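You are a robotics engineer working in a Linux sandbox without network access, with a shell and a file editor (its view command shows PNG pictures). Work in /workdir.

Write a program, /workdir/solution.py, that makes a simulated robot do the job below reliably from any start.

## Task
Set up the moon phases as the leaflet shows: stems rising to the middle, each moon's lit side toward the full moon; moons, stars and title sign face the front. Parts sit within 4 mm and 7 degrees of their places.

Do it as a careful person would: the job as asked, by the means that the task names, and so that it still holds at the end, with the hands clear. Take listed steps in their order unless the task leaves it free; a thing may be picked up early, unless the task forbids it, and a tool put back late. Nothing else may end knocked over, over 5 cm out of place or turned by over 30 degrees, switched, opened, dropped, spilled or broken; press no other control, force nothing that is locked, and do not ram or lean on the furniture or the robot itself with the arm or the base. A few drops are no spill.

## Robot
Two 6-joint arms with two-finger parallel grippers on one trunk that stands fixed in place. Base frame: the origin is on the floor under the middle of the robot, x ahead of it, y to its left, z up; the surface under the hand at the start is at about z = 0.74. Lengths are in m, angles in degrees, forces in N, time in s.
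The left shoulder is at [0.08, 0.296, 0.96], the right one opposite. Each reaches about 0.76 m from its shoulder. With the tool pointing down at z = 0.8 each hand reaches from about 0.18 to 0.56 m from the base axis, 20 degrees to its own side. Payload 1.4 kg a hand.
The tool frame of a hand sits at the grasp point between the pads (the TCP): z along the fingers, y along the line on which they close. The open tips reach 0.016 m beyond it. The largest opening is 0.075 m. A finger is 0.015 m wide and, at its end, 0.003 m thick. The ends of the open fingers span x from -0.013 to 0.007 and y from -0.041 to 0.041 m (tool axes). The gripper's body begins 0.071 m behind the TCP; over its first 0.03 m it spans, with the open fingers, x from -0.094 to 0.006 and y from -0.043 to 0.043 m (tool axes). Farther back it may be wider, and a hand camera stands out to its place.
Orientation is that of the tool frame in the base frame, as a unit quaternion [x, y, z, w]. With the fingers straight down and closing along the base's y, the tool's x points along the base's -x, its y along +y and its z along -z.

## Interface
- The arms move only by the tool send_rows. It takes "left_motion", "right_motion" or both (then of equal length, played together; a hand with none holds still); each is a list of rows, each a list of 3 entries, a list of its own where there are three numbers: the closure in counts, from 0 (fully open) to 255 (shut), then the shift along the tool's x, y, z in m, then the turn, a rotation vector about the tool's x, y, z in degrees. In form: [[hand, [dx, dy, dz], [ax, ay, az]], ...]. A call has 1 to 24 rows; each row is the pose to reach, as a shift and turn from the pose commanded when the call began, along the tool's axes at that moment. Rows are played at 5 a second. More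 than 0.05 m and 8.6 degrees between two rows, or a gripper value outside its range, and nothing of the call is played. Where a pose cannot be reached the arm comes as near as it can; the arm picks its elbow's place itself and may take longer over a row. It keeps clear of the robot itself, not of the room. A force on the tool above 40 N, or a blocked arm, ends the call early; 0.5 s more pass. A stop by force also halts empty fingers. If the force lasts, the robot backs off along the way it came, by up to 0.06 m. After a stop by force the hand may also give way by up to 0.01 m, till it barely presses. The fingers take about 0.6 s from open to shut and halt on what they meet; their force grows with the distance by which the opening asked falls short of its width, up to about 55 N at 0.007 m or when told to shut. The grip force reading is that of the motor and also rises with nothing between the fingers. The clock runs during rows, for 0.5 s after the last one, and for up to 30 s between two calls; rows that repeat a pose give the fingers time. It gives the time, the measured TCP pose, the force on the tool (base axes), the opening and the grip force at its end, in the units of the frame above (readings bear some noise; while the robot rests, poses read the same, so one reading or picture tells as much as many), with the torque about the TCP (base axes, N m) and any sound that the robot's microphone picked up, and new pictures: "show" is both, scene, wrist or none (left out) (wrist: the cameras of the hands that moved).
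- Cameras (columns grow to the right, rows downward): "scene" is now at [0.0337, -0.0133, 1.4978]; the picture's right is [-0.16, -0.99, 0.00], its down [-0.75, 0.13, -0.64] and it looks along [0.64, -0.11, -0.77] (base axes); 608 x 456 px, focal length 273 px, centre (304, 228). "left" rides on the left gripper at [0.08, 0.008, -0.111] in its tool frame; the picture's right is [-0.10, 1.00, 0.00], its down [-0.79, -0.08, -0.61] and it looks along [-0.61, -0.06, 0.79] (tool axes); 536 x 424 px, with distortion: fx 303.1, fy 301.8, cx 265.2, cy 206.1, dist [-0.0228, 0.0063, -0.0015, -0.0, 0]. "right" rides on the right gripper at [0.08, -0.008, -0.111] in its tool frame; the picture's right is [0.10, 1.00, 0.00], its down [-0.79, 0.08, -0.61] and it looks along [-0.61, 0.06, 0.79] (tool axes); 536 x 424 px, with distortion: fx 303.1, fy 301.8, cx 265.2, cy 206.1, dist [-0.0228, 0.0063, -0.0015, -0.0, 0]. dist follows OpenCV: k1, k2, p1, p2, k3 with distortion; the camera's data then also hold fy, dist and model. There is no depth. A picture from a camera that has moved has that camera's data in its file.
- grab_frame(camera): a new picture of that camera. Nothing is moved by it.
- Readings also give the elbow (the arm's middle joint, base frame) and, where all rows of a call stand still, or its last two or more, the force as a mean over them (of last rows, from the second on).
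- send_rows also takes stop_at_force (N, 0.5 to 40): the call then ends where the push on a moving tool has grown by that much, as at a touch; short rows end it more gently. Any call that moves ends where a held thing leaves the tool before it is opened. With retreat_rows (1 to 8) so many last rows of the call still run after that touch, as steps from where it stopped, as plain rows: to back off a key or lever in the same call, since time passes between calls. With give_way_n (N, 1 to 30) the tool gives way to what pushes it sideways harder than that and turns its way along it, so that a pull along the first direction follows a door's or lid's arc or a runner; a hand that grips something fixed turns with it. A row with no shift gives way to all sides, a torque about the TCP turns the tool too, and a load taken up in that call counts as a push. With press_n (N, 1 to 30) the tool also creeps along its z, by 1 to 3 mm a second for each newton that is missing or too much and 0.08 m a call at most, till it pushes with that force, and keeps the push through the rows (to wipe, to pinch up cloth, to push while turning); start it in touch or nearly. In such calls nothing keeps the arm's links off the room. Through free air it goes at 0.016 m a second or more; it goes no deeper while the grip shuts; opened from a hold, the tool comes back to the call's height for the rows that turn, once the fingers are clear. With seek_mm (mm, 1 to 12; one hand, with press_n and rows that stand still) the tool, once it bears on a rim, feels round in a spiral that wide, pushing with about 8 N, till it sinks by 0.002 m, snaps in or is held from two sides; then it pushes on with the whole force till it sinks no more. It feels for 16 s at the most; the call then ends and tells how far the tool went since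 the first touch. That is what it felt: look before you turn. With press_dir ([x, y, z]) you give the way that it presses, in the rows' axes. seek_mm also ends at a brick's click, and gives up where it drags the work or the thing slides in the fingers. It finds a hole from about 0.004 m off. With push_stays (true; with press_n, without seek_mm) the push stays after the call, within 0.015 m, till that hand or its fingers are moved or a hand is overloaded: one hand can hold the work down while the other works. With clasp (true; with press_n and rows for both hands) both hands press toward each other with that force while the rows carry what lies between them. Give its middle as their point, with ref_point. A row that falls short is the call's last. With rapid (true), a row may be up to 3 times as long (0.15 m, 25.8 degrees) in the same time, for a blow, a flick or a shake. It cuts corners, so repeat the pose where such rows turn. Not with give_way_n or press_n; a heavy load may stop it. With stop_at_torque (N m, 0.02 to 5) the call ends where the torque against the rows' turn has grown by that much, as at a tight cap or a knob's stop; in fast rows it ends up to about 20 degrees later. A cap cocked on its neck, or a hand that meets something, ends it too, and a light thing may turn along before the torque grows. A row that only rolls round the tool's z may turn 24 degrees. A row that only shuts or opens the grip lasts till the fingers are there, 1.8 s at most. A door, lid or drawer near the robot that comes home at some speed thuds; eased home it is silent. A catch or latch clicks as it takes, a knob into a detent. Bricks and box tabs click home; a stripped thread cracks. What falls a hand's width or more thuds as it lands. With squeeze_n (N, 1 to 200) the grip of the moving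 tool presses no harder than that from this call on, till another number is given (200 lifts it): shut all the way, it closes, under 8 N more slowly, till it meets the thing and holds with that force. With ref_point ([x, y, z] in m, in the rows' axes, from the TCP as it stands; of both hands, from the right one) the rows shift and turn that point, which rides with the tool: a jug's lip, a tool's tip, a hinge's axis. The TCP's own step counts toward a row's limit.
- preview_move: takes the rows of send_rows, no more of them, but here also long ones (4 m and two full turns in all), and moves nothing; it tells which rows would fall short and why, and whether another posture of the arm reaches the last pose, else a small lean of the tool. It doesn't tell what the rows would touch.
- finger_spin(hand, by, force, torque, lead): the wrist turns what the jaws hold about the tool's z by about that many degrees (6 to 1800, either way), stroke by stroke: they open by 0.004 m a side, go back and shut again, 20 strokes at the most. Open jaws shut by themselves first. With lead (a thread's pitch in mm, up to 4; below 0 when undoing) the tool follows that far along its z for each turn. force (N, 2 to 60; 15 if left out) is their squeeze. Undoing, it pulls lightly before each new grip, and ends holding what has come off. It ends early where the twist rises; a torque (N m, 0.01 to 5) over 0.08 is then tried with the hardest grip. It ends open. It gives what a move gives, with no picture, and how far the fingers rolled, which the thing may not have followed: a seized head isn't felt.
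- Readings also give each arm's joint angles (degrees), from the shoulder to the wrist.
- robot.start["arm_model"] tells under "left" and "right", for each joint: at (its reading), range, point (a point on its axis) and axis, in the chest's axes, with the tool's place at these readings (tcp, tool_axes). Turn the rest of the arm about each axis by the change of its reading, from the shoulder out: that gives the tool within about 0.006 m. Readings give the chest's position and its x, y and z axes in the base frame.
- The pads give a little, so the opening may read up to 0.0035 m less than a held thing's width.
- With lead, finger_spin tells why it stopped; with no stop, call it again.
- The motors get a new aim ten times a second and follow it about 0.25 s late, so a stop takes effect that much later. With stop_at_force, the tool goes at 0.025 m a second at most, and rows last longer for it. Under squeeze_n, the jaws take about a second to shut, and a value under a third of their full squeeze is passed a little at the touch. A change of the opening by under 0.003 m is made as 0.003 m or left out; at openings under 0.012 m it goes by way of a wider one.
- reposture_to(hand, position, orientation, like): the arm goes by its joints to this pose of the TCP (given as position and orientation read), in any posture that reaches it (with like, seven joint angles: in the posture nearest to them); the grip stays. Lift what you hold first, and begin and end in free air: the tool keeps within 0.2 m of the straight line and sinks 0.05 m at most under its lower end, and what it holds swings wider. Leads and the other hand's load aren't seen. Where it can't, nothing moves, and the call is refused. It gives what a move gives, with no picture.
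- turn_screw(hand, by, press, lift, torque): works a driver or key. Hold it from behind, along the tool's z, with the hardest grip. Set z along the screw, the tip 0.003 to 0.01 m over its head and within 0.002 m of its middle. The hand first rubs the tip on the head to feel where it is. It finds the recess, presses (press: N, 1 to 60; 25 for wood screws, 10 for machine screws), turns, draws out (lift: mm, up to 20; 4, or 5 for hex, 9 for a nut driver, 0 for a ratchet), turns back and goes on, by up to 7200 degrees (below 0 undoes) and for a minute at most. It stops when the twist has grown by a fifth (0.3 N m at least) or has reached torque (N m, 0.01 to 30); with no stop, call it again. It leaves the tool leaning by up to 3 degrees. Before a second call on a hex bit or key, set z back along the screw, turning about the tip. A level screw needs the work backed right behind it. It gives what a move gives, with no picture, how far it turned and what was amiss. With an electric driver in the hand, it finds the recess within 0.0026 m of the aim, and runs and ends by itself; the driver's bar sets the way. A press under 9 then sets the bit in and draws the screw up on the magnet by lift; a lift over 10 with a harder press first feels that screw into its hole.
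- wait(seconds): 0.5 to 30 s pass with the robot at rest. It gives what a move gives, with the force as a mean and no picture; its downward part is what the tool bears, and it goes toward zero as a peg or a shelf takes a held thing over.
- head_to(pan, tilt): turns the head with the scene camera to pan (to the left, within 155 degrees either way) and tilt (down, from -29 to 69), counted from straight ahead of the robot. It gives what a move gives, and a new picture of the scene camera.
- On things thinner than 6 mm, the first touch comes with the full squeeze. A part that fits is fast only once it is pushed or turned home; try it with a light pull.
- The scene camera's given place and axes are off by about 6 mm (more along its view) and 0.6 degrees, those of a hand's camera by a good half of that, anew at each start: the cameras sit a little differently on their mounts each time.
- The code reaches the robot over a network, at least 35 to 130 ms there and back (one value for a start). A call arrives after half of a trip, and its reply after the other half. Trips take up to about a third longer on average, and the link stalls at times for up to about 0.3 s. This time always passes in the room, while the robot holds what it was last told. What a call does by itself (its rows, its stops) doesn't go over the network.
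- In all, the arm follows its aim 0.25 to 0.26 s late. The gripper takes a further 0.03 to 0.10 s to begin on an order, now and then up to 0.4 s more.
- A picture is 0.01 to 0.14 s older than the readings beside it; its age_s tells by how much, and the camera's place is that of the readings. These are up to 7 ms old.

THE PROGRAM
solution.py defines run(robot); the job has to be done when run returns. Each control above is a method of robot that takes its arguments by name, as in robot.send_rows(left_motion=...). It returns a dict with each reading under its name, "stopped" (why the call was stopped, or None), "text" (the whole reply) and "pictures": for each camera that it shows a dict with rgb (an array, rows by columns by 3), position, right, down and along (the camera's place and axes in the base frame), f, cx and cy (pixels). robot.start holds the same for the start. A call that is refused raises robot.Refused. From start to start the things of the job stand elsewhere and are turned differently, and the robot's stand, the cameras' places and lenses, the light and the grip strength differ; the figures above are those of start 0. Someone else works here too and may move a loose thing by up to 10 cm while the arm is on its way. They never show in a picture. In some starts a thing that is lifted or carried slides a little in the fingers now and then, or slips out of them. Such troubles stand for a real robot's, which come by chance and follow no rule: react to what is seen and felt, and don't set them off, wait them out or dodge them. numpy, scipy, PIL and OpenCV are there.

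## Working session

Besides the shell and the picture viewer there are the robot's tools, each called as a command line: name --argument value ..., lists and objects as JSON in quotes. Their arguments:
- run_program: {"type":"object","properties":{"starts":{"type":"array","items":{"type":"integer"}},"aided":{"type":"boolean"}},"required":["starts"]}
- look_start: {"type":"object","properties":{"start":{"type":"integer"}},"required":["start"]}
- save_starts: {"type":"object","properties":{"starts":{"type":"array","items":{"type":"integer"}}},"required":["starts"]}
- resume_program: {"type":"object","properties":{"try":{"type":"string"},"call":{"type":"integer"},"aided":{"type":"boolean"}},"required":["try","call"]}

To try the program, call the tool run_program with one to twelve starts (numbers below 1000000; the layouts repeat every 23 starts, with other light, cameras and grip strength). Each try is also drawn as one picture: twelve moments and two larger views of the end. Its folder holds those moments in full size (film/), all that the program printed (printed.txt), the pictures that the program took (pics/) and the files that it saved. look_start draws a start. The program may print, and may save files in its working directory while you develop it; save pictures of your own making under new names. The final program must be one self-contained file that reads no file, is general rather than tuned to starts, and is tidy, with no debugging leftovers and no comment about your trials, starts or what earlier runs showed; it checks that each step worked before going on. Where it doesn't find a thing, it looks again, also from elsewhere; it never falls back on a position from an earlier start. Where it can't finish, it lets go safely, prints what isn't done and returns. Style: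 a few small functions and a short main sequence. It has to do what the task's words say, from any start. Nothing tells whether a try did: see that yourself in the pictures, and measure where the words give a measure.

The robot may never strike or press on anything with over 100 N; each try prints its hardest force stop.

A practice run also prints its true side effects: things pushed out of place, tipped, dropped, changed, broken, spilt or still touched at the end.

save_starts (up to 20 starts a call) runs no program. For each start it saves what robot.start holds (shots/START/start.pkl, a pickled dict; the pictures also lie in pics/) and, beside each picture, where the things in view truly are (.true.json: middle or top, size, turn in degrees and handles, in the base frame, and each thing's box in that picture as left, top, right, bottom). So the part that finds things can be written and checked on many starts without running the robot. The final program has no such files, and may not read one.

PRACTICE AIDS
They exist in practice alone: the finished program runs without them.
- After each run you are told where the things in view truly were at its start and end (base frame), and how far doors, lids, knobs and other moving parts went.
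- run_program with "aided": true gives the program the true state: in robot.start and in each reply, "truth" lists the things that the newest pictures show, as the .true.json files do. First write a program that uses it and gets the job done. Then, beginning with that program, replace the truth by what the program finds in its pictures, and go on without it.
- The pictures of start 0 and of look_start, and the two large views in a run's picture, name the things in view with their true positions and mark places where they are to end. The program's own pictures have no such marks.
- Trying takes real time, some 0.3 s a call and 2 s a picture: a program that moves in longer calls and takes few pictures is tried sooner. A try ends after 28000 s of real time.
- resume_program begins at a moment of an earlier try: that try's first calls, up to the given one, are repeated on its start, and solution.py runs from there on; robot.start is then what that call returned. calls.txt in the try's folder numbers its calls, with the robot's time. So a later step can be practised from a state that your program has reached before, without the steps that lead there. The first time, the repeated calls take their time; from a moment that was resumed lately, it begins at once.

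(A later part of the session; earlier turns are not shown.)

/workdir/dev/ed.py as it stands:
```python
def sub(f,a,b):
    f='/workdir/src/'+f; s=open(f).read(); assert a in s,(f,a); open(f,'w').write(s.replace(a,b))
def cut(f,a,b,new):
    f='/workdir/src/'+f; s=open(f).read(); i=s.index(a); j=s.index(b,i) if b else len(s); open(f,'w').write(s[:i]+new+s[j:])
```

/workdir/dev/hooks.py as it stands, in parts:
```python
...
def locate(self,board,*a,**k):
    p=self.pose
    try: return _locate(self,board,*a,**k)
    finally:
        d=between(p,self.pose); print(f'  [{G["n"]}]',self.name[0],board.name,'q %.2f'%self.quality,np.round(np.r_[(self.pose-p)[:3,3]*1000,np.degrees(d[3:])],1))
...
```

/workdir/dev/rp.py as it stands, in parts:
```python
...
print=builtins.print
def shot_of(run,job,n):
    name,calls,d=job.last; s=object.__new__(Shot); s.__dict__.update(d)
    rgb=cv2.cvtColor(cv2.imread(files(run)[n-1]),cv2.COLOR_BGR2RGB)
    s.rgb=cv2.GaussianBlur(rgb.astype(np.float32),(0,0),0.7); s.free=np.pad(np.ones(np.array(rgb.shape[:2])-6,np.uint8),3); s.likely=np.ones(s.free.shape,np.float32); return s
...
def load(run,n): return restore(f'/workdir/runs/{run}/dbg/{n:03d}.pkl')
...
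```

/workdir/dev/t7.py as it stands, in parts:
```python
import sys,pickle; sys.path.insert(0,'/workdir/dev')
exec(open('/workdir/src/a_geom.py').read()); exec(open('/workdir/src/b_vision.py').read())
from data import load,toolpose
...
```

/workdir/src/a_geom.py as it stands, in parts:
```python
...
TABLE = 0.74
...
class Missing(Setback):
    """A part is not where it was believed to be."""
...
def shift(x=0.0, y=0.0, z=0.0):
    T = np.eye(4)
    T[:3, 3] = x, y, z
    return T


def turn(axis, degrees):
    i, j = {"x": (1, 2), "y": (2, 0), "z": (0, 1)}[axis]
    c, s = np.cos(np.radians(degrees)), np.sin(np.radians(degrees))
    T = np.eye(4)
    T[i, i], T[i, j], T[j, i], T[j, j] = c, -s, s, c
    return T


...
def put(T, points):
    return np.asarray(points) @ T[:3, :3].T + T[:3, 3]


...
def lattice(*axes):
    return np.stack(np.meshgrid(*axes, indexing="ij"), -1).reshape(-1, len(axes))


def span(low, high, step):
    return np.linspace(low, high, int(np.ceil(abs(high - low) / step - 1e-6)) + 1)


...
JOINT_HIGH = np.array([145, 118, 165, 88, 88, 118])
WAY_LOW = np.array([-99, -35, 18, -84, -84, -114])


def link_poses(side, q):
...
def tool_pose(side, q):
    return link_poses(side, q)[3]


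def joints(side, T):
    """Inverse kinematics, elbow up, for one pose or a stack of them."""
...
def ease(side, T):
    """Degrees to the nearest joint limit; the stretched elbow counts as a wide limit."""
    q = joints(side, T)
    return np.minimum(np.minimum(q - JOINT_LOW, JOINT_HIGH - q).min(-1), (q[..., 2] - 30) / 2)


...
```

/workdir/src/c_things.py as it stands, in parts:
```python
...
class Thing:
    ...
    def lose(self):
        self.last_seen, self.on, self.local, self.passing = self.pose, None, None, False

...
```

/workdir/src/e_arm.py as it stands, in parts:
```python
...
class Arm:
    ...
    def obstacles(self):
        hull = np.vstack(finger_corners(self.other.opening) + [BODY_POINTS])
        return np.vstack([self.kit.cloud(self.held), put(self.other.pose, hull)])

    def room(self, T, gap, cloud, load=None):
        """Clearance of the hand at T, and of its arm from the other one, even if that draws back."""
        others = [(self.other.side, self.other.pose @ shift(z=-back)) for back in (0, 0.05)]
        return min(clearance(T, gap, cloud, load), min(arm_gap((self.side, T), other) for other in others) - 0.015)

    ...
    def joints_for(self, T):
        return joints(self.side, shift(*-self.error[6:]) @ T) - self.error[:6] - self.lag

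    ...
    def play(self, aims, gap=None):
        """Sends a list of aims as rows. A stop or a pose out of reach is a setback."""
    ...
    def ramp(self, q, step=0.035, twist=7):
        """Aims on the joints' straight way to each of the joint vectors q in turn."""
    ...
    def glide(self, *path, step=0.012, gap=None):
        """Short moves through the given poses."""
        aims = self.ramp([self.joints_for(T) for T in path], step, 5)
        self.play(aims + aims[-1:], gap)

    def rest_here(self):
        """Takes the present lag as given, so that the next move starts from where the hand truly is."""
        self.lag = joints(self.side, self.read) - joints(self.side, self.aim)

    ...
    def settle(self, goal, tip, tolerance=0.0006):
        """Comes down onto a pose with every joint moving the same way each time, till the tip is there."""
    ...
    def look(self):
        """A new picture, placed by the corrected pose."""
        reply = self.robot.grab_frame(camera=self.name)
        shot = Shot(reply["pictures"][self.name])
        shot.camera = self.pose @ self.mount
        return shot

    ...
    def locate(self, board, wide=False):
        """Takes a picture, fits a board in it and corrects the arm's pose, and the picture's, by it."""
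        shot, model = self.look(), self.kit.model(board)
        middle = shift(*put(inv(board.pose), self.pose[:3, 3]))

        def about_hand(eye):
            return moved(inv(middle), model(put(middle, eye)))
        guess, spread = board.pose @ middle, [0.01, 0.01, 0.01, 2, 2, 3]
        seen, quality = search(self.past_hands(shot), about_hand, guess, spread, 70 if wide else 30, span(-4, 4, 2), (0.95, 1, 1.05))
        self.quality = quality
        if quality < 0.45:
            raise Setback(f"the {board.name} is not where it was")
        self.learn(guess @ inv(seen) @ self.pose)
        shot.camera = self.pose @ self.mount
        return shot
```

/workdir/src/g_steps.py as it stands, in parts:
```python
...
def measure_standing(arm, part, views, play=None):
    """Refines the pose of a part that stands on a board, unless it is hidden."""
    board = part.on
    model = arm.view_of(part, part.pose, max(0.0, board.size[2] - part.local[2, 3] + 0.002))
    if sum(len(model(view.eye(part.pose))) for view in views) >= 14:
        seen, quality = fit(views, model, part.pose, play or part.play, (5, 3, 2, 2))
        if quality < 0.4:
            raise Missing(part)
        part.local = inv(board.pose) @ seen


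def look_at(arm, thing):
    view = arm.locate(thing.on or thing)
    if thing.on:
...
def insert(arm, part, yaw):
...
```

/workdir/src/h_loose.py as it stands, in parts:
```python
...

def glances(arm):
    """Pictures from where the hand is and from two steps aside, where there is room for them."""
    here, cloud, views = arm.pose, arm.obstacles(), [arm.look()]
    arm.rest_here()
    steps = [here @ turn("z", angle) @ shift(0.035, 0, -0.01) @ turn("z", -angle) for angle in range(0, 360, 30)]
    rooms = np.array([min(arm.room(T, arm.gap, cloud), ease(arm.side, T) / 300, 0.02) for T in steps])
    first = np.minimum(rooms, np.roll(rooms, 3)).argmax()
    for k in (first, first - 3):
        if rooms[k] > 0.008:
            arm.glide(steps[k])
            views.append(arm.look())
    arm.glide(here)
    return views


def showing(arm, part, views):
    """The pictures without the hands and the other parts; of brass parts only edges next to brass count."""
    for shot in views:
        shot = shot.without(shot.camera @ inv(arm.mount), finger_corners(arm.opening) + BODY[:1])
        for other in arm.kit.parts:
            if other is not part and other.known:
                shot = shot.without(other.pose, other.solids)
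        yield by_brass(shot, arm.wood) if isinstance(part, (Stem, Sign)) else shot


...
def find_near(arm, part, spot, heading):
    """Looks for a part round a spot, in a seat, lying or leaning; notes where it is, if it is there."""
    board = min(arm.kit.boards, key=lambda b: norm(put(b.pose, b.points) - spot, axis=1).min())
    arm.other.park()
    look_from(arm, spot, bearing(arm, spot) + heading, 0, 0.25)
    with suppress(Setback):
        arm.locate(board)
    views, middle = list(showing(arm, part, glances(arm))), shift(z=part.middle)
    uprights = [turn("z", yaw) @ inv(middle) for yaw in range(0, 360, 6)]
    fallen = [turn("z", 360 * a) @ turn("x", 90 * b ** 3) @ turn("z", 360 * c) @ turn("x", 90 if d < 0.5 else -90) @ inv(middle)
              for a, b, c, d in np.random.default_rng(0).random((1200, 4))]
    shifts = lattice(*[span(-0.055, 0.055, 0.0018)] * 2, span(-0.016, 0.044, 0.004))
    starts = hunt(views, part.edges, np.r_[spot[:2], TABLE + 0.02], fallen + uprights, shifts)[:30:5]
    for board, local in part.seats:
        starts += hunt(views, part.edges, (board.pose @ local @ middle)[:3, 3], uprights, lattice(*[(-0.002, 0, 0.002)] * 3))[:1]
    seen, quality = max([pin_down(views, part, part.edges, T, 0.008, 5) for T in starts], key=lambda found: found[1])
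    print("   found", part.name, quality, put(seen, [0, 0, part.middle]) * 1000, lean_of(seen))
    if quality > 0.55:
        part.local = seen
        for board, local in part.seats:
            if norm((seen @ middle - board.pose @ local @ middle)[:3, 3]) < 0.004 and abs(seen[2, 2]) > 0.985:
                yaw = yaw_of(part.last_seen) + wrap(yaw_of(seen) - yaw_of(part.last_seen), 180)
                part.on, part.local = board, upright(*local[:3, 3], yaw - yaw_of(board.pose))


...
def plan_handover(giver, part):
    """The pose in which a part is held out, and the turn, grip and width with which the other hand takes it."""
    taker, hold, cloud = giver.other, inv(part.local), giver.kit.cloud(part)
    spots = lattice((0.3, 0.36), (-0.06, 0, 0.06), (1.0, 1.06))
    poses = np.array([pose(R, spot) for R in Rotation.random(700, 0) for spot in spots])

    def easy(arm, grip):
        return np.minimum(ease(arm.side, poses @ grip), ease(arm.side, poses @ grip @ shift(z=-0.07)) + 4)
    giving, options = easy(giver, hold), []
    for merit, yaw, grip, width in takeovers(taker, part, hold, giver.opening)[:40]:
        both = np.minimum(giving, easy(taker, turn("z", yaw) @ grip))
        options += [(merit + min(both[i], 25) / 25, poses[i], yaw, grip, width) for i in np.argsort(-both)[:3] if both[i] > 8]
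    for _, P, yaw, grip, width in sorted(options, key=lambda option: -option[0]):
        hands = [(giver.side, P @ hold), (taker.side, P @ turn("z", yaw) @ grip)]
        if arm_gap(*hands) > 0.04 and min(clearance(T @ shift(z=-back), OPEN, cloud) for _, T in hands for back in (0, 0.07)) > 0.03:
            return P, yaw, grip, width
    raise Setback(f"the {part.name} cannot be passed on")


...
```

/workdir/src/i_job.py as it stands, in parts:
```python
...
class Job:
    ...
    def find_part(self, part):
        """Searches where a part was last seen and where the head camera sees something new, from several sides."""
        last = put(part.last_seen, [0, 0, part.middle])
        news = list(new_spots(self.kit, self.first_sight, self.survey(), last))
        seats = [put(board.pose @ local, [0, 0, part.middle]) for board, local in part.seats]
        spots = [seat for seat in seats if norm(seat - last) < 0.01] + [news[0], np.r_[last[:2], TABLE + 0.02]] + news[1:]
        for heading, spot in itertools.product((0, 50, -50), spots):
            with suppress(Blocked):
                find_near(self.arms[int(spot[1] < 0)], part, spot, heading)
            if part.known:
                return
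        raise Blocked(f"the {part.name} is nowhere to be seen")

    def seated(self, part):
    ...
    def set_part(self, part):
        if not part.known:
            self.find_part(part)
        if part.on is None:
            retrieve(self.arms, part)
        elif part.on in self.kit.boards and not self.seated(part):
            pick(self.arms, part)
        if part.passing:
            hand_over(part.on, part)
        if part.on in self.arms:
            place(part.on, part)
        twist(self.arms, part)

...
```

```bash
cd /workdir && cat dev/hooks.py dev/lib.py dev/rp.py dev/dv.py dev/ed.py dev/lg.sh; cat dev/dry.py | head -80; cat dev/dryall.sh; ls runs | tail -8; ls runs/043_start9
```

```text
import os,time,copy
os.makedirs('dbg',exist_ok=True)
G=dict(n=0,im=None,shot=None,job=None)
def _log(self,tag,v):
    v=np.array(v); print(f'  [{G["n"]}]',self.name[0],tag,np.round(np.r_[v[:3]*1000,np.degrees(v[3:])],1))
Arm.log=_log
def _gs(self): return {k:v for k,v in self.__dict__.items() if k!='robot' and (k!='first_sight' or G.get('full'))}
Thing.__getstate__=lambda s:{k:v for k,v in s.__dict__.items() if 'grips' not in k}
Arm.__getstate__=_gs; Job.__getstate__=_gs
def dump(name):
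    import types
    mod=types.ModuleType('moonlib'); sys.modules['moonlib']=mod
    for c in (Arm,Job,Kit,Board,Thing,Stem,Star,Moon,Sign,Shot): c.__module__='moonlib'; setattr(mod,c.__name__,c)
    G['full']=name and not name[0].isdigit()
    if name: pickle.dump(G['job'],open(f'dbg/{name}.pkl','wb'))
_picture=Arm.look
def picture(self):
    s=_picture(self); G['n']+=1; G['job'].last=(self.name,G['calls'],{k:v for k,v in s.__dict__.items() if k not in('rgb','free','likely')}); dump(f'{G["n"]:03d}')
    while len(G['ims'])>2: _write(G['ims'].pop(0))
    G['ims'].append(dict(n=G['n'],rgb=s.rgb,im=canvas(s,2)[:640].copy(),txt=[f'{G["n"]}{self.name[0]} call {G["calls"]}'],last=None)); return s
Arm.look=picture
COL=[(0,255,0),(0,0,255),(255,0,255),(255,255,0),(0,255,255)]
def _write(e):
    _commit(e); im=cv2.rotate(e['im'],cv2.ROTATE_180)
    for k,t in enumerate(e['txt']): cv2.putText(im,t,(3+(k>0)*170+70*k,22),0,0.7,COL[(k-1)%5],2)
    cv2.imwrite(f'dbg/{e["n"]:03d}.jpg',im,[1,88])
def _commit(e):
    if e['last']:
        key,s,T,E,q=e['last']; draw(e['im'],s,T,E,2,COL[(len(e['txt'])-1)%5]); e['txt'].append('%.2f'%q); e['last']=None
def flush():
    while G['ims']: _write(G['ims'].pop(0))
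G['ims']=[]
_fit=fit
def fit(views,model,T,spread,*a,**k):
    r=_fit(views,model,T,spread,*a,**k)
    for s in views:
        for e in G['ims']:
            if e['rgb'] is s.rgb:
                if e['last'] and e['last'][0] is not model: _commit(e)
                if e['last'] is None or r[1]>e['last'][4]:
                    E=model(s.eye(r[0])); ok=sample(s.free,s.pixels(r[0],E[:,:3])[:,None])[:,0]>0
                    e['last']=(model,copy.copy(s),r[0],E[ok],r[1])
    return r
_locate=Arm.locate
def locate(self,board,*a,**k):
    p=self.pose
    try: return _locate(self,board,*a,**k)
    finally:
        d=between(p,self.pose); print(f'  [{G["n"]}]',self.name[0],board.name,'q %.2f'%self.quality,np.round(np.r_[(self.pose-p)[:3,3]*1000,np.degrees(d[3:])],1))
Arm.locate=locate
class Spy:
    def __init__(s,r): s.r=r; s.start=r.start; s.Refused=r.Refused; G['calls']=0; G['truth']={}
    def __getattr__(s,n):
        def f(**k):
            o=getattr(s.r,n)(**k); G['calls']+=1; G['o']=o
            if n=='grab_frame' and o.get('truth'): G['truth'][k['camera']]=o['truth']
            if n=='send_rows':
                t=[l for l in o['text'].split('\n') if not l.startswith(('clock','left_','right_','chest','head pan')) and 'joints allow' not in l and not l.startswith('stops so far')]
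                if t: print('TEXT',G['calls'],' | '.join(t)[:400])
            return o
        return f
def restore(path,robot=None):
    dump(None); job=pickle.load(open(path,'rb')); old=job.kit; kit=job.kit=Kit()
    job.robot=robot
    A,B=old.boards+old.parts,kit.boards+kit.parts
    for a,b in zip(A,B): b.local=a.local; b.on=B[A.index(a.on)] if a.on in A else a.on; b.passing=getattr(a,'passing',False); b.last_seen=getattr(a,'last_seen',None); b.seats=[(B[A.index(x)],l) for x,l in getattr(a,'seats',[])]
    kit.leaflet.__dict__.update(old.leaflet.__dict__)
    for a in job.arms: a.robot=robot; a.kit=kit; a.__dict__.setdefault('usual',a.error.copy())
    job.arms[0].other,job.arms[1].other=job.arms[::-1]
    G['job']=job; return job
import builtins
SUM=[]; LOG=open('dbg/log.txt','w')
def print(*a,**k):
    builtins.print(*a,**k,file=LOG,flush=True)
    t=' '.join(map(str,a))
    if t.startswith(('SETBACK','LOST','CHECK')): SUM.append(f'[{G["n"]}/{G["calls"]}] '+t[:110])
def check(job):
    seen=[]
    for a in job.arms: seen+=job.robot.grab_frame(camera=a.name).get('truth',[])
    if not seen: return
    a=job.arms[1]; job.arms[0].park(); spot=put(job.kit.stand.pose,[0.1,-0.02,0.02])
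    look_from(a,spot,yaw_of(job.kit.stand.pose)+90,0,0.19); seen+=job.robot.grab_frame(camera=a.name).get('truth',[])
    st=[t for t in seen if t['name']=='slate stand'][0]; S=upright(*st['centre'][:2],TABLE,st['yaw']); out=[]
    for p in job.kit.parts:
        mid={Stem:lambda:p.length/2,Moon:lambda:0.0295,Star:lambda:0.028,Sign:lambda:0.014}[type(p)]()
        key={Stem:'stem',Moon:p.name,Star:'star',Sign:'sign'}[type(p)]; want=put(S@p.place,[0,0,mid])
        c=[t for t in seen if key in t['name'] and 'rack' not in t['name']]
        if not c: out.append(p.name+' unseen'); continue
        t=min(c,key=lambda t:norm(t['centre']-want)); d=norm(t['centre']-want)*1000
        y=wrap(t['yaw']-st['yaw'],360 if p is job.kit.sign else 180) if p.period else 0
        if d>2.5 or abs(y)>3 or t['tilt']>2: out.append(f'{p.name} {d:.1f}mm yaw {y:.0f} tilt {t["tilt"]}')
    print('CHECK',out or 'all fine')
def finish():
    flush(); dump('end'); builtins.print('\n'.join(SUM[-12:]))
_set_part=Job.set_part
def set_part(self,p):
    dump(f'c{G["calls"]}')
    if G.get('only') is not None and self.kit.parts.index(p) not in G['only']: raise StopIteration
    print('PART',G['calls'],self.kit.parts.index(p),p.name); return _set_part(self,p)
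Job.set_part=set_part
def whole(job,fresh=True):
    try:
        if fresh: job.prepare()
        job.build(); job.persist(job.inspect); check(job)
        for a in job.arms: a.park()
    except Setback as e: print('LOST',e)
    except StopIteration: pass
    finally: finish()
G['drop']={}
_play=Arm.play
def play(self,aims,gap=None):
    p=self.held; i=p and self.kit.parts.index(p)
    if p and i in G['drop'] and sys._getframe(2).f_code.co_name=='insert' and sys._getframe(1).f_code.co_name=='travel':
        k=max(1,int(G['drop'].pop(i)*len(aims))); _play(self,aims[:k]); _play(self,[self.aim]*3,self.opening+0.006); _play(self,[self.aim]*4,0)
        raise Setback(f'dev drop of {p.name} from {(p.pose[:3,3]*1000).round()}')
    return _play(self,aims,gap)
Arm.play=play
_find_near=find_near
def find_near(arm,part,*a):
    n=G['n']; _find_near(arm,part,*a); key={Stem:'stem',Moon:part.name,Star:'star',Sign:'sign'}[type(part)]
    for t in G['truth'].get(arm.name,[]):
        if key in t['name'] and 'rack' not in t['name'] and t['tilt']>8: print('      TRUE',t['name'],np.array(t['centre'])*1000,t['tilt'])
def _why(self,way,width,cloud,load):
    legs=[(i+k,a+(b-a)*k) for i,(a,b) in enumerate(zip(way,way[1:])) for k in span(0,1,0.1)]
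    c,t,T=min(((clearance(tool_pose(self.side,q),width,cloud,load),t,tool_pose(self.side,q)) for t,q in legs),key=lambda x:x[0])
    names={'fix':np.vstack(FIXTURES),'hand':put(self.other.pose,np.vstack(finger_corners(self.other.opening)+[BODY_POINTS]))}
    names.update({p.name:put(p.pose,p.points) for p in self.kit.boards+self.kit.parts+[self.kit.leaflet] if p.known and p is not self.held})
    return 'clear %.3f at %.1f arms %.3f'%(c,t,min(arm_gap((self.side,tool_pose(self.side,q)),(self.other.side,self.other.pose)) for t,q in legs))+' '+min(names,key=lambda n:clearance(T,width,names[n],load))+' in '+sys._getframe(2).f_code.co_name
Arm.why=_why

def true_error(kit,p):
    seen=sum(G['truth'].values(),[]) if G.get('truth') else []
    st=[t for t in seen if t['name']=='slate stand']
    key={Stem:'stem',Moon:p.name,Star:'star',Sign:'sign'}[type(p)]
    c=[t for t in seen if key in t['name'] and 'rack' not in t['name']]
    if not st or not c: return ''
    S=upright(*st[0]['centre'][:2],TABLE,st[0]['yaw'])
    mid={Stem:lambda:p.length/2,Moon:lambda:0.0295,Star:lambda:0.028,Sign:lambda:0.014}[type(p)]()
    mine=put(inv(kit.stand.pose)@p.pose,[0,0,mid]); t=min(c,key=lambda t:norm(put(inv(S),t['centre'])-mine))
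    return f"TRUE {p.name} {((put(inv(S),t['centre'])-mine)*1000).round(1)} tilt {t['tilt']} vs {lean_of(p.pose):.1f}"
_measure_held=measure_held
def measure_held(arm,*a,**k):
    r=_measure_held(arm,*a,**k); t=true_error(arm.kit,arm.held)
    if t: print('     ',t)
    return r
import glob,sys,pickle
sys.path.insert(0,'/workdir/dev')
for f in sorted(glob.glob('/workdir/src/*.py')): exec(compile(open(f).read(),f,'exec'))
from mont import mont
np.set_printoptions(suppress=True,precision=2,linewidth=160)
def canvas(s,z=1,g=0.7):
    im=cv2.cvtColor((255*(s.rgb/255.)**g).astype(np.uint8),cv2.COLOR_RGB2BGR); im[s.free==0]=im[s.free==0]*0.7
    return cv2.resize(im,None,fx=z,fy=z,interpolation=cv2.INTER_CUBIC)
def draw(im,s,T,E,z=1,col=(0,255,0)):
    for u in s.pixels(T,E[:,:3]):
        if abs(u).max()<2000: cv2.circle(im,tuple(((u+0.5)*z*16-8).astype(int)),9,col,-1,cv2.LINE_AA,4)
    return im
exec(open('/workdir/dev/lib.py').read()); exec(open('/workdir/dev/hooks.py').read())
print=builtins.print
def shot_of(run,job,n):
    name,calls,d=job.last; s=object.__new__(Shot); s.__dict__.update(d)
    rgb=cv2.cvtColor(cv2.imread(files(run)[n-1]),cv2.COLOR_BGR2RGB)
    s.rgb=cv2.GaussianBlur(rgb.astype(np.float32),(0,0),0.7); s.free=np.pad(np.ones(np.array(rgb.shape[:2])-6,np.uint8),3); s.likely=np.ones(s.free.shape,np.float32); return s
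def files(run):
    num=lambda f:int(os.path.basename(f).split('_')[0])
    return sorted([f for f in glob.glob(f'/workdir/runs/{run}/pics/*t.png') if num(f)>0],key=num)
def load(run,n): return restore(f'/workdir/runs/{run}/dbg/{n:03d}.pkl')
def pair(run,n):
    """state and both located views for a both_views whose second picture is n"""
    j0=load(run,n-1); s0=shot_of(run,j0,n-1); j=load(run,n); s1=shot_of(run,j,n)
    obs=[a for a in j.arms if a.name==j.last[0]][0]; arm=obs.other
    s0.camera=arm.pose@arm.mount; obs.look=lambda: s1; obs.locate(j.kit.stand)
    return j,arm,[s0,s1]
def crop(s,T,E,z=6,r=45,cols=((0,0,255),)):
    c=s.pixels(T[0],E[0][:,:3]).mean(0).round().astype(int); im=canvas(s,z,0.7)
    for t,e,col in zip(T,E,cols): draw(im,s,t,e,z,col)
    im=np.pad(im,((r*z,r*z),(r*z,r*z),(0,0))); c=np.clip(c,0,[535,423])
    return cv2.rotate(im[c[1]*z:(c[1]+2*r)*z,c[0]*z:(c[0]+2*r)*z],cv2.ROTATE_180)
import cv2,sys,glob
sys.path.insert(0,'/workdir/dev')
from mont import mont
d=sorted(glob.glob(f'/workdir/runs/{int(sys.argv[1]):03d}_*' if '_' not in sys.argv[1] else f'/workdir/runs/*{sys.argv[1]}'))[0]; cols=int(sys.argv[2]); sc=float(sys.argv[3])
cv2.imwrite('/workdir/v/a.png',mont([cv2.imread(f'{d}/dbg/{int(n):03d}.jpg') for n in sys.argv[4:]],cols,sc))
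def sub(f,a,b):
    f='/workdir/src/'+f; s=open(f).read(); assert a in s,(f,a); open(f,'w').write(s.replace(a,b))
def cut(f,a,b,new):
    f='/workdir/src/'+f; s=open(f).read(); i=s.index(a); j=s.index(b,i) if b else len(s); open(f,'w').write(s[:i]+new+s[j:])
# compact log: lg.sh run [from-regex]
grep -v " q 0\.[6-9]\| sink \|  opening\| slide \| held \[\| hand \[\| grasp \[\| align \|TRUE.*vs\| swing " /workdir/runs/$1*/dbg/log.txt | sed 's/  */ /g' | cut -c1-${2:-150}
exec(open('/workdir/dev/lib.py').read()); exec(open('/workdir/dev/hooks.py').read())
import types,json,time
OUT=[]
def print(*a,**k):
    t=' '.join(map(str,a))
    if VERB or t.startswith(('SETBACK','LOST','!')) or t.startswith('   tight') and min(float(t.split()[5]),float(t.split()[9])-0.015)<0.008 and a[2]<-0.006: OUT.append(t[:160])
VERB=os.environ.get('V')
Arm.log=lambda *a:None
def play(self,aims,gap=None,**o):
    self.gap=self.gap if gap is None else min(gap,OPEN)
    self.opening=self.gap if self.gap>0 else G['width']
    for T in aims:
        if norm(between(T,tool_pose(self.side,joints(self.side,T))))>1e-3 or ease(self.side,T)<-1 and joints(self.side,T)[2]>29 or joints(self.side,T)[2]<20: raise Setback(f'{self.name} out of reach {joints(self.side,T).round()} '+'<'.join(sys._getframe(i).f_code.co_name for i in range(1,5)))
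        self.aim=self.read=T
    G['rows']+=len(aims)
Arm.can_play=lambda *a:True; Arm.play=play; Arm.locate=lambda *a,**k:None
measure_standing=lambda *a,**k:None; measure_held=lambda *a,**k:True
_grasp=grasp
def grasp(arm,part,grip,width,*a,**k):
    G['width']=width; G['grasps']+=1; G['part']=part.name; return _grasp(arm,part,grip,width,*a,**k)
def slot_in(arm,sign,yaw,attempt):
    arm.glide(arm.kit.stand.pose@sign.place@turn('x',sign.lean)@inv(sign.local)); return True
_watch=watch
def watch(arm,spot,*a):
    _watch(arm,spot,*a); cam=[(x.pose@x.mount)[:3,3]-spot for x in (arm,arm.other)]
    ang=abs(wrap(np.degrees(np.arctan2(cam[0][1],cam[0][0])-np.arctan2(cam[1][1],cam[1][0])))); ob=arm.obstacles()
    b,c=blindness(arm,arm.pose,spot,ob),arm.room(arm.pose,OPEN,ob)
    print('!' if not 30<ang<150 or b>0.5 or c<0.015 else ' ','watch',G['part'],arm.name,'angle %.0f dist %.2f blind %.1f clear %.3f ease %.0f'%(ang,norm(cam[0]),b,c,ease(arm.side,arm.pose)))
_pt,_pw=plan_transfer,plan_twist
def plan_transfer(arms,part):
    r=_pt(arms,part)
    arm,g,w,y=r; k=arm.kit; c=near(k.cloud(part,part.stem),k.stand.pose@part.place); m,y2=place_options(arm,part,g,w,c)
    A,B=part.pose@turn('z',y)@g,k.stand.pose@part.place@turn('z',y2)@turn('x',part.lean)@g; cl=[min(clearance(T,w+SPARE,cc) for T in way_in(P))*1000 for P,cc in ((A,k.cloud(part)),(B,c))]; es=[ease(arm.side,P) for P in (A,B)]
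    print('!' if min(es)<5 or min(cl)<2 else ' ','transfer',part.name,part.place[0,3],arm.name[0],w,'tilt %.0f'%lean_of(g@turn('y',180)),'merit %.2f'%arms[0].merit,'ease',np.round(es),'clear',np.round(cl),'blind %.1f'%blindness(arm,shift(z=part.depth+0.004)@B,put(k.stand.pose@part.place,[0,0,part.depth-0.004]),c),'yaw',y2)
    return r
def plan_twist(arms,part,angle):
    r=_pw(arms,part,angle)
    if arms[0].merit<-0.5: print('! twist',part.name,part.place[0,3],'%.2f'%arms[0].merit)
    return r
def fake(st):
    o=pickle.load(open(f'/workdir/shots/{st}/start.pkl','rb')); j=Job(types.SimpleNamespace(start=o)); k=j.kit; G['job']=j
    map_table(k,Shot(o['pictures']['scene']))
    f=sorted(glob.glob(f'/workdir/runs/0[12]*_start{st}/dbg/001.pkl'))
    if f and st!=10:
        for g in f[::-1]:
            try: old=restore(g).kit
            except Exception: continue
            if all(p.on is not old.stand for p in old.parts):
                for a,b in zip(old.boards[1:]+[old.leaflet],k.boards[1:]+[k.leaflet]): b.local=a.local; b.points=a.points
                break
    T=json.load(open(f'/workdir/shots/{st}/pics/000_scene.true.json')); T=T if isinstance(T,list) else T['things']
    s=[t for t in T if t['name']=='slate stand'][0]; k.stand.local=upright(*s['centre'][:2],TABLE,s['yaw'])
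    ms=[t for t in T if 'moon' in t['name'] and 'rack' not in t['name']]
    for m in k.moons:
        c=[t for t in ms if t['name']==m.name]
        if c: ms.remove(c[0]); m.on,m.local=k.moon_rack,inv(k.moon_rack.pose)@upright(*c[0]['centre'][:2],TABLE+0.014,c[0]['yaw'])
    G['job']=j; j.survey=lambda:[a.park() for a in j.arms]
    return j
if __name__=='__main__':
  for st in map(int,sys.argv[1:]):
    t0=time.time(); OUT.clear(); G.update(rows=0,grasps=0); j=fake(st); k=j.kit
    j.survey(); route,gain=stand_route(k)
    if gain>1.5: k.stand.local=route[-1]
    for p in k.stems+[k.moons[int(i)] for i in os.environ.get('O','0123456')]+k.stars+[k.sign]:
        if not p.known: continue
        try: j.set_part(p)
        except Setback as e:
            print('SETBACK',p.name,p.place[0,3],e); p.on,p.local=k.stand,p.place
    builtins.print(f'== {st} stand {k.stand.pose[:2,3]} {yaw_of(k.stand.pose):.0f} gain {gain:.1f} grasps {G["grasps"]} rows {G["rows"]} t {time.time()-t0:.0f}',*OUT,sep='\n',flush=True)
cd /workdir; export OMP_NUM_THREADS=1 OPENBLAS_NUM_THREADS=1
a=(); b=(); i=0; for s in "$@"; do if (( i++ % 2 )); then b+=($s); else a+=($s); fi; done
python dev/dry.py ${a[@]} > /tmp/d1.txt 2>&1 & python dev/dry.py ${b[@]} > /tmp/d2.txt 2>&1; wait; cat /tmp/d1.txt /tmp/d2.txt
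036_start6
037_start11
038_start11
039_start11
040_start6
041_start9
042_start9
043_start9
calls.txt
dbg
film
film.png
pics
printed.txt
solution.py
```

```bash
cd /workdir && sed -n 1,75p runs/043_start9/dbg/log.txt | sed 's/  */ /g' | cut -c1-130; python -m pyflakes --version; python -m pycodestyle --version
```

```text
PART 0 0 116 mm stem
116 mm stem right 0.008 tilt 15 [-0. 0. 0.08] 60 1.8123290461171988
 [1] r stem rack q 0.90 [ 0.7 -0.7 -1.1 -0.1 0.4 0.1]
 [2] r stem rack q 0.89 [-0.2 -0.2 -0.6 -0. -0.1 -0. ]
 [2] r grasp [ 1.4 0.9 28.1 0.1 0.3 -0.3]
 [3] r stem rack q 0.85 [-0.1 -0.3 -0.1 0. -0. 0. ]
 [3] r grasp [-1.3 0. 0.1 0. 0.4 0.1]
 opening 0.0067
 [4] r stem rack q 0.84 [ 0.1 0.2 -0.3 0.1 -0. -0. ]
 [4] r in hand [-0.7 0.3 -0.2 0.2 0.6 0. ]
 place 130 1.2913919370661724
TEXT 14 heard: thud
SETBACK right arm: the 116 mm stem has slipped out
PART 26 0 116 mm stem
 new spot [ 425. -212.5 752. ] 66.894165
 new spot [ 365. -217.5 752. ] 47.917435
 new spot [ 460. -695. 752.] 14.219816
 [5] r stand q 0.93 [ 1.8 -1.5 -1.9 -0. -0.3 0.2]
 found 116 mm stem 0.6266514962179619 [ 411.13 -217.29 730.64] 92.80636848833417
 TRUE tallest stem [ 402. -219. 744.] 90
SETBACK no grip takes the fallen 116 mm stem
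PART 47 1 94 mm stem
94 mm stem right 0.008 tilt 15 [-0. 0. 0.06] 50 1.8621717007377725
 [9] r stem rack q 0.85 [-0.4 -0.7 -1.5 -0.3 0.1 0.2]
 [10] r stem rack q 0.83 [ 0. 0. -0.2 -0. 0. -0.1]
 [10] r grasp [ 1.3 0.2 25.9 -0.1 0. -0.2]
 [11] r stem rack q 0.81 [-0.3 0.2 -0. 0.1 -0.2 0.1]
 [11] r grasp [-0.8 0.3 0.4 -0.1 0.5 0. ]
 opening 0.0067
 [12] r stem rack q 0.82 [ 0.1 0.1 -0.2 -0. 0. -0.1]
 [12] r in hand [-1.6 -0.5 -0.9 -0.5 0.3 0.1]
 place 130 1.295748576660009
SETBACK right arm: the 94 mm stem has slipped out
PART 76 1 94 mm stem
 new spot [ 517.5 -487.5 752. ] 60.019096
 new spot [ 577.5 -487.5 752. ] 24.871485
 new spot [ 455. -697.5 752. ] 24.554619
 [13] r stem rack q 0.83 [ 0.2 1. -2.4 -0.6 0.2 -0.2]
 found 94 mm stem 0.8270042194092827 [ 529.45 -495.62 746.45] 92.4747837229308
 TRUE tallest stem [ 402. -219. 744.] 90
 TRUE tall stem [ 528. -498. 744.] 90
retrieve 94 mm stem right True [8.64 7.25 4.9 ] [-0.3 0.07 -0.95]
 [19] r loose 0.32 3 [-5.3 -4.5 10.6 -0.8 1.4 -0. ]
SETBACK the 94 mm stem is not where it was
PART 105 1 94 mm stem
 new spot [ 527.5 -487.5 752. ] 85.2629
 new spot [ 467.5 -487.5 752. ] 30.277985
 new spot [ 587.5 -490. 752. ] 19.961279
 [20] r stem rack q 0.86 [-0.6 -0.6 -2.3 -0.6 0.3 0.1]
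 found 94 mm stem 0.8185654008438819 [ 532.53 -497.58 740.91] 90.28461248479191
 TRUE tallest stem [ 402. -219. 744.] 90
 TRUE tall stem [ 528. -498. 744.] 90
retrieve 94 mm stem right True [ 2.08 11.82 9. ] [ 0. -0.03 -1. ]
 [26] r loose 0.61 3 [ -0.1 -10.1 6.4 -3. 0.5 0. ]
 [27] r loose 0.48 [-0. 0.2 -0. 0. 0. -0. ]
 [28] r loose 0.39 [ 0. 0.2 -0. 0.1 0. 0. ]
 opening 0.0064
 [28] r in hand [ 0. -4.4 12.9 1.4 -0.1 0.1]
hand over [0.3 0. 1. ] 30 [-1.55 0. 87.8 ] 0.008 15.000000000000018
 tight way right -0.005 clear -0.001 at 0.0 arms 0.312 fix in travel
 [31] l loose 0.40 3 [ 7.8 11.5 -6.1 2.9 -4.9 -0. ]
SETBACK the 94 mm stem is not where it was
 tight way left -0.005 clear 0.025 at 1.9 arms 0.097 fix in travel
PART 166 1 94 mm stem
hand over [0.3 0.06 1. ] 0 [-1.55 0. 87.8 ] 0.008 15.000000000000018
 [34] l loose 0.67 3 [ 13.5 5.4 -12.1 3.2 -5.3 -0.1]
 [35] l loose 0.57 [ 0.2 0. 0.1 0. -0.2 0. ]
 [36] l loose 0.49 [ 0.1 0.2 -0.4 0.3 0.1 0. ]
 opening 0.0067
 [36] l in hand [ 0. -1.2 0.6 0.4 -0. -0.1]
 place 40 1.2975859762137865
 [37] l stand q 0.97 [ 1. -0.4 -1.9 -0.8 0.1 0.4]
 tight way right -0.006 clear 0.023 at 1.4 arms 0.050 fix in travel
 [38] l stand q 0.97 [-0.1 -0.1 0.1 -0.2 -0.1 0. ]
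 [39] r stand q 0.83 [ 1.4 -0.4 -0.2 0.9 0.4 -0.2]
python3.13: No module named pyflakes
python3.13: No module named pycodestyle
```

```bash
cd /workdir && cat > dev/t22.py <<'E'
exec(open('/workdir/dev/rp.py').read())
run='043_start9'
for ns,b in (((6,7,8),'stand'),((14,15,16),'stem_rack'),((17,18,19),'stem_rack'),((21,22,23),'stem_rack'),((24,25,26,27,28),'stem_rack')):
    for n in ns:
        j=load(run,n); s=shot_of(run,j,n); a=[a for a in j.arms if a.name==j.last[0]][0]; a.look=lambda:s
        q=joints(a.side,a.read); p=a.pose; print(n,q.round(1),end=' ')
        try: a.locate(getattr(j.kit,b))
        except Setback as e: print(e)
        print('      dq',(joints(a.side,a.pose)-joints(a.side,p)).round(2))
    print()
E
python dev/t22.py
```

```text
6 [12.3 32.  89.6 60.2  1.6  8.9]   [0] r stand q 0.93 [ 0.1 -0.  -0.2 -0.   0.   0. ]
      dq [-0.01  0.05 -0.04  0.01 -0.01 -0.01]
7 [13.2 25.  98.2 58.8  1.7  9.9]   [0] r stand q 0.87 [-0.1  0.4  0.8  0.1  0.1  0. ]
      dq [ 0.11  0.03 -0.22  0.3   0.1   0.16]
8 [ 7.6 30.4 89.6 61.2  1.8  4.4]   [0] r stand q 0.93 [-0.7  2.1  0.3  0.  -0.3 -0.2]
      dq [ 0.35 -0.36  0.42 -0.33  0.03  0.18]

14 [-22.4  43.6  69.2  58.4   1.5  -0.4]   [0] r stem rack q 0.84 [ 0.1 -0.  -0.  -0.   0.  -0. ]
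      dq [ 0.    0.04 -0.07  0.04 -0.   -0.02]
15 [-22.5  35.7  82.   53.5   1.5  -0.5]   [0] r stem rack q 0.83 [-0.1  0.2 -0.   0.1 -0.   0.1]
      dq [ 0.04 -0.04  0.08 -0.05  0.09  0.11]
16 [-26.6  43.3  67.5  59.8   1.1  -4.5]   [0] r stem rack q 0.88 [ 0.  -0.3 -0.5 -0.1  0.   0. ]
      dq [-0.08  0.11 -0.08  0.02 -0.15 -0.06]

17 [-26.9  43.4  81.2  42.   -8.7 -23.9]   [0] r stem rack q 0.90 [-0.4  0.4 -0.7  0.1  0.1  0.1]
      dq [ 0.08  0.01  0.14 -0.09  0.21  0.15]
18 [-29.   36.6  93.3  37.1  -9.2 -26. ]   [0] r stem rack q 0.85 [-1.   0.1 -1.1  0.   0.2  0.2]
      dq [-0.01  0.09  0.11 -0.    0.14  0.17]
19 [-31.   45.3  75.7  45.7  -9.5 -27.9]   [0] r stem rack q 0.89 [-0.7 -0.4  0.6  0.1  0.1 -0.1]
      dq [-0.03 -0.1   0.04  0.11  0.11 -0.13]

21 [-22.2  46.4  64.1  60.6   1.1  -0.6]   [0] r stem rack q 0.86 [-0.  -0.1  0.  -0.   0.  -0. ]
      dq [-0.02  0.01 -0.02  0.02 -0.04 -0.02]
22 [-22.2  37.9  78.5  55.    1.2  -0.4]   [0] r stem rack q 0.83 [-0.3  0.8  0.1  0.  -0.3 -0. ]
      dq [ 0.1  -0.41  0.66 -0.51  0.05  0.09]
23 [-26.2  45.7  63.1  61.6   0.7  -4.4]   [0] r stem rack q 0.94 [ 0.4  1.2  1.6  0.3  0.4 -0.3]
      dq [ 0.29  0.31 -0.9   0.93  0.37  0.01]

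24 [-21.1  66.3  39.2  74.2   3.4 -20.2]   [0] r stem rack q 0.87 [ 0.2  0.  -0.8  0.2 -0.  -0.1]
      dq [ 0.07 -0.04  0.26 -0.28  0.15 -0.05]
25 [-20.3  54.6  60.4  65.4   3.5 -19.8]   [0] r stem rack q 0.88 [ 0.   0.1 -1.   0.1  0.1  0. ]
      dq [ 0.03  0.1   0.06 -0.13  0.07  0.04]
26 [-24.6  64.   41.2  74.7   3.6 -24. ]   [0] r stem rack q 0.92 [ 1.3  2.  -0.6  0.1 -0.1 -0.4]
      dq [ 0.32 -0.07  0.26 -0.27  0.08 -0.11]
27 [-21.   65.8  48.9  63.1   3.  -20.4]   [0] r stem rack q 0.88 [ 0.7  2.4 -1.1  0.2 -0.1 -0.3]
      dq [ 0.36 -0.24  0.73 -0.64  0.2   0.1 ]
28 [-21.2  67.2  50.2  60.3   2.8 -20.8]   [0] r stem rack q 0.87 [ 0.8  2.4 -1.3  0.  -0.1 -0.3]
      dq [ 0.31 -0.06  0.42 -0.42  0.02  0.01]
```

```bash
cd /workdir && rm -rf /tmp/src_old && cp -r src /tmp/src_old && cat > /tmp/e1.py <<'E'
import sys; sys.path.insert(0,'/workdir/dev')
from ed import *
sub('e_arm.py','''    def rest_here(self):''','''    def sidle(self, goal):
        """A short move that ends with the unloaded joints turning the same way each time, so that their play is alike."""
        q = self.joints_for(goal)
        aims = self.ramp([q + SIDLE, q], 0.012, 5)
        self.play(aims + aims[-1:])

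    def rest_here(self):''')
sub('a_geom.py','''WAY_LOW = np.array([-99, -35, 18, -84, -84, -114])
''','''WAY_LOW = np.array([-99, -35, 18, -84, -84, -114])
SIDLE = np.array([2, 0, 0, 0, 2, 2])
''')
cut('h_loose.py','def glances(arm):','def showing','''def glances(arm):
    """Pictures from two steps aside and from where the hand is, as far as there is room."""
    here, cloud, views = arm.pose, arm.obstacles(), []
    arm.rest_here()
    steps = [here @ turn("z", angle) @ shift(0.04, 0, -0.01) @ turn("z", -angle) for angle in range(0, 360, 30)]
    rooms = np.array([min(min(arm.room(P, arm.gap, cloud), ease(arm.side, P) / 300, 0.02)
                          for P in (T, tool_pose(arm.side, joints(arm.side, T) + SIDLE))) for T in steps + [here]])
    first = np.minimum(rooms[:-1], np.roll(rooms[:-1], 4)).argmax()
    for k in (first, (first - 4) % len(steps)):
        if rooms[k] > 0.006:
            arm.sidle(steps[k])
            views.append(arm.look())
    (arm.sidle if rooms[-1] > 0.004 else arm.glide)(here)
    return views + [arm.look()]


''')
sub('h_loose.py','''def find_near(''','''def at_rest(kit, part, T, eye):
    """The pose nearest to T along the line of sight in which the part just touches the table or a board."""
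    sight, options = put(T, [0, 0, part.middle]) - eye, []
    for along in span(-0.015, 0.015, 0.0005):
        M = shift(*along * sight / norm(sight)) @ T
        points = put(M, np.vstack(part.solids + [part.points]))
        floor = [board.size[2] * (abs(put(inv(board.pose), points)[:, :2]) < np.array(board.size[:2]) / 2 - 0.002).all(1)
                 for board in kit.boards]
        options.append((abs((points[:, 2] - TABLE - np.max(floor, 0)).min()) + abs(along) / 4, M))
    return min(options, key=lambda option: option[0])[1]


def find_near(''')
sub('h_loose.py','''    if quality > 0.55:
        part.local = seen
''','''    if quality > 0.55:
        part.local = at_rest(arm.kit, part, seen, views[-1].camera[:3, 3])
        print("   at rest", put(part.local, [0, 0, part.middle]) * 1000)
''')
sub('h_loose.py','''        if quality < 0.45:
            raise Missing(part)
        arm.glide(seen @ grip @ shift(z=-back))
        arm.settle(seen @ grip @ shift(z=-back), [0, 0, 0], 0.001)
        views += showing(arm, part, [arm.look()])
        was = seen
        seen, quality = fit(views, model, seen, [0.002, 0.002, 0.002, 2, 2, 2 if part.period else 0.01], (4, 3, 2, 2))
''','''        if quality < 0.4:
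            raise Missing(part)
        arm.glide(seen @ grip @ shift(z=-back))
        arm.settle(seen @ grip @ shift(z=-back), [0, 0, 0], 0.001)
        was = seen
        seen, quality = fit(list(showing(arm, part, [arm.look()])), model, seen, [0.001] * 3 + [0.5] * 3, (6, 4, 3, 2, 2))
''')
sub('h_loose.py','lattice((0.3, 0.36), (-0.06, 0, 0.06), (1.0, 1.06))','lattice((0.34, 0.39), (-0.06, 0, 0.06), (1.0, 1.06))')
sub('i_job.py','''        if not part.known:
            self.find_part(part)
''','''        if part.on is None:
            self.find_part(part)
''')
sub('i_job.py','''        last = put(part.last_seen, [0, 0, part.middle])
''','''        if part.known:
            part.lose()
        last = put(part.last_seen, [0, 0, part.middle])
''')
E
python /tmp/e1.py; python dev/t21.py 2>&1 | tail -22 | cut -c1-150; ls runs/041_start9/dbg/c*
```

```text
runs/041_start9/dbg/c120.pkl
runs/041_start9/dbg/c146.pkl
runs/041_start9/dbg/c183.pkl
runs/041_start9/dbg/c212.pkl
runs/041_start9/dbg/c298.pkl
runs/041_start9/dbg/c441.pkl
runs/041_start9/dbg/c474.pkl
runs/041_start9/dbg/c498.pkl
runs/041_start9/dbg/c532.pkl
runs/041_start9/dbg/c55.pkl
runs/041_start9/dbg/c571.pkl
runs/041_start9/dbg/c597.pkl
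runs/041_start9/dbg/c656.pkl
runs/041_start9/dbg/c717.pkl
runs/041_start9/dbg/c746.pkl
runs/041_start9/dbg/c781.pkl
runs/041_start9/dbg/c86.pkl
```

```bash
cd /workdir && cat dev/t21.py; cat runs/043_start9/solution.py
```

```text
exec(open('/workdir/dev/dry.py').read().split("if __name__")[0])
print=builtins.print
rng=np.random.default_rng(1); G.update(rows=0,grasps=0)
for st in map(int,sys.argv[1:]):
    j=fake(st); k=j.kit; j.survey(); route,gain=stand_route(k)
    if gain>1.5: k.stand.local=route[-1]
    for i in (0,5,9,14,16):
        p=k.parts[i]
        for q in k.parts[:i]: q.on,q.local=k.stand,q.place
        if not p.known: continue
        for _ in range(2):
            while True:
                c=p.seats[0] if p.seats else p.pose[:2,3]; p.seats=[c]; u=rng.random(); xy=c*u+(1-u)*k.stand.pose[:2,3]+rng.normal(0,0.04,2)
                T=upright(*xy,TABLE+{Stem:0.004,Moon:0.006,Star:0.004,Sign:0.002}[type(p)],rng.random()*360)@turn('x',90)@shift(z=-p.middle)
                if cdist(put(T,p.points)[:,:2],k.cloud(p)[:,:2]).min()>0.006: break
            p.on,p.local=None,T; t=time.time()
            try:
                arm,P,g,w,passing=plan_retrieval(j.arms,p); t1=time.time()-t; p.on,p.local=arm,inv(g); arm.opening=w; r=''
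                if passing: H,yaw,g2,w2=plan_handover(arm,p); r=f'{H[:3,3]} ease {ease(arm.side,H@g):.0f} {ease(-arm.side,H@turn("z",yaw)@g2):.0f} w {w2}'
                print(st,p.name,xy,arm.name,passing,(P@g)[2,:3],r,'%.0f %.0f s'%(t1,time.time()-t))
            except Setback as e: print(st,p.name,xy,'%.0f'%yaw_of(T),e)
exec(open('/workdir/dev/lib.py').read()); exec(open('/workdir/dev/hooks.py').read())
def run(robot):
    job=restore('/workdir/runs/041_start9/dbg/c55.pkl',Spy(robot)); kit=job.kit
    G['drop']={0:0.45,1:0.1,2:0.7}; G['only']=[0,1,2]
    whole(job,False)
```

```bash
cd /workdir && grep -n "PART" runs/043_start9/dbg/log.txt | tail -5; awk '/PART 2[0-9][0-9] 2|PART 3/{f=1} f' runs/043_start9/dbg/log.txt | sed 's/  */ /g' | cut -c1-110 | grep -v " q 0\.[7-9]" | tail -62
```

```text
64:PART 166 1 94 mm stem
108:PART 227 0 116 mm stem
110:PART 240 2 94 mm stem
127:PART 273 2 94 mm stem
209:PART 369 0 116 mm stem
 new spot [452.5 695. 752. ] 9.617373
 found 94 mm stem 0.8818565400843882 [436.03 -17.65 784. ] 0.44366882145115555
 TRUE tallest stem [ 402. -219. 744.] 90
retrieve 94 mm stem left False [-1.55 0. 87.8 ] [-0.26 -0.01 -0.96]
 [60] l loose 0.78 3 [ 9. -3.6 -4.1 0.4 1. 0. ]
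 [61] l loose 0.70 [-0.2 0. -0. -0. 0.2 -0. ]
 [62] l loose 0.64 [-0.1 -0.1 -0.1 -0.1 0.2 -0. ]
 opening 0.0064
 [62] l in hand [ 1.2 -1.3 2.2 0.2 0.4 -0.2]
 place 50 1.2985707139819285
 [65] l hand [0.59 0.94 0.95] 34.0 [ 0.2 0. 0.4 0. -0.1 0. ]
 [65] l held [ 0.4 -0.7 0.6 1.4 -0.7 -0.4]
 TRUE 94 mm stem [-5.2 -4.9 8.9] tilt 2 vs 1.2
 [65] l align [ 0.2 -2.6 17.1 -1.2 -0.4 -0.3]
 [67] r stand q 0.68 [-0.7 -0. -0.4 -0.1 0.1 -0. ]
 [67] l hand [0.61 0.88 0.92] 49.0 [ 0.3 0.1 -0.6 -0.1 0. -0. ]
 [67] l held [-1.1 0.3 -9.6 -0.6 3.1 0.2]
 TRUE 94 mm stem [-2.2 -2. -1. ] tilt 1 vs 3.2
 [67] l align [-6.5 1.9 10.1 0.5 3.2 0.2]
 [69] l hand [0.7 0.89 0.89] 43.0 [ 0.5 0.2 -0.5 -0.1 -0.1 -0. ]
 [69] l held [ 0.5 -0. -0.1 -0. -0.5 0. ]
 TRUE 94 mm stem [-2.1 -1.9 -1.8] tilt 4 vs 0.4
 [69] l align [-0.3 0.5 1.8 0.1 -0.4 -0.1]
 [69] l sink 0.0000 [-0.3 0.5 4.8 0.1 -0.4 -0.1]
 [69] l sink -0.0010 [-1.2 0.2 1.3 0. -0.2 -0.1]
 [69] l sink -0.0004 [-0.7 -0.1 -0.6 0. -0.2 -0.1]
 [69] l sink -0.0009 [-0.3 0.1 -3.6 0.1 -0.1 -0.1]
 [69] l sink -0.0014 [-0.3 0.5 -8.1 0.1 -0.1 -0.1]
 [69] l sink 0.0018 [-0.1 0.3 -8.9 0.1 -0.1 -0.1]
 [69] l sink 0.0050 [ 1. 1.3 -9.8 0.1 -0.5 0.1]
 [69] l sink 0.0051 [ 2.5 0. -13.7 0.2 -0.7 0. ]
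 [69] l sink 0.0057 [ 3.8 -0.1 -17. 0.1 -1.1 -0. ]
 [71] l hand [0.22 0.96 0.93] 36.0 [-0.1 -0. 0.3 0. -0.1 0. ]
 [71] l held [-0.7 -0.1 0.2 -0.1 -1.1 0. ]
 TRUE 94 mm stem [-4.4 -3.9 -0.5] tilt 2 vs 2.2
 [71] l seated [ 7. -0.2 -17.4 0.1 -2.2 0. ]
 [73] l hand [0.58 0.93 0.94] 36.0 [ 0.2 0. -0.1 -0. -0.1 -0. ]
 [73] l held [ 3.1 0.4 -1.7 -0.2 1.1 0.1]
 TRUE 94 mm stem [-1.3 -0.3 -0.9] tilt 2 vs 0.6
 [73] l align [-1.3 0.2 13.9 0.4 0.4 0.1]
 [75] l hand [0.76 0.92 0.96] 42.0 [ 0.2 0. -0.1 -0. -0.1 -0. ]
 [75] l held [ 0.8 0. 0. -0.3 -0.5 0.1]
 TRUE 94 mm stem [-1.1 -0.2 -0.9] tilt 2 vs 0.5
 [75] l align [-0.2 0.9 -0.1 0.4 -0.3 0.1]
 [77] l hand [0.7 0.91 0.96] 44.0 [ 0.3 0.1 -0.2 -0. -0.1 -0. ]
 [77] l held [ 0.3 0. -0. -0. -0.3 0. ]
 TRUE 94 mm stem [-0.6 0.2 -1.1] tilt 2 vs 0.4
 [77] l align [-0.1 0.1 0.1 0.1 -0.3 -0.4]
 [77] l sink 0.0000 [-0.1 0.1 3.1 0.1 -0.3 -0.4]
 [77] l sink -0.0013 [-0.1 0.1 -0.7 0.1 -0.3 -0.4]
 [77] l sink 0.0004 [ 0.1 0.1 -1.5 0.1 -0.3 -0.4]
 [77] l sink 0.0001 [-0.1 0.1 -4.3 0.1 -0.3 -0.4]
 [77] l sink -0.0007 [ 0.2 0.2 -9.1 0.1 -0.5 -0.5]
 [77] l sink -0.0003 [ 0.1 -0.3 -12.7 0.1 -0.3 -0.4]
 [77] l sink -0.0006 [ 0.2 0.1 -17. 0.1 -0.4 -0.3]
 [79] l hand [0.76 0.88 0.93] 33.0 [ 0.1 0. -0.1 -0. 0. -0. ]
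 [79] l held [ 0.7 0.1 -0.2 0. 0.1 0. ]
 TRUE 94 mm stem [-0.2 0.5 -1.2] tilt 1 vs 0.3
 [79] l seated [ -0.9 0.3 -16.8 0.3 -0.1 -0.2]
 [81] l stands [-0. 0. 0.1 0.1 -0.1 49.8]
PART 369 0 116 mm stem
SETBACK no grip takes the fallen 116 mm stem
```

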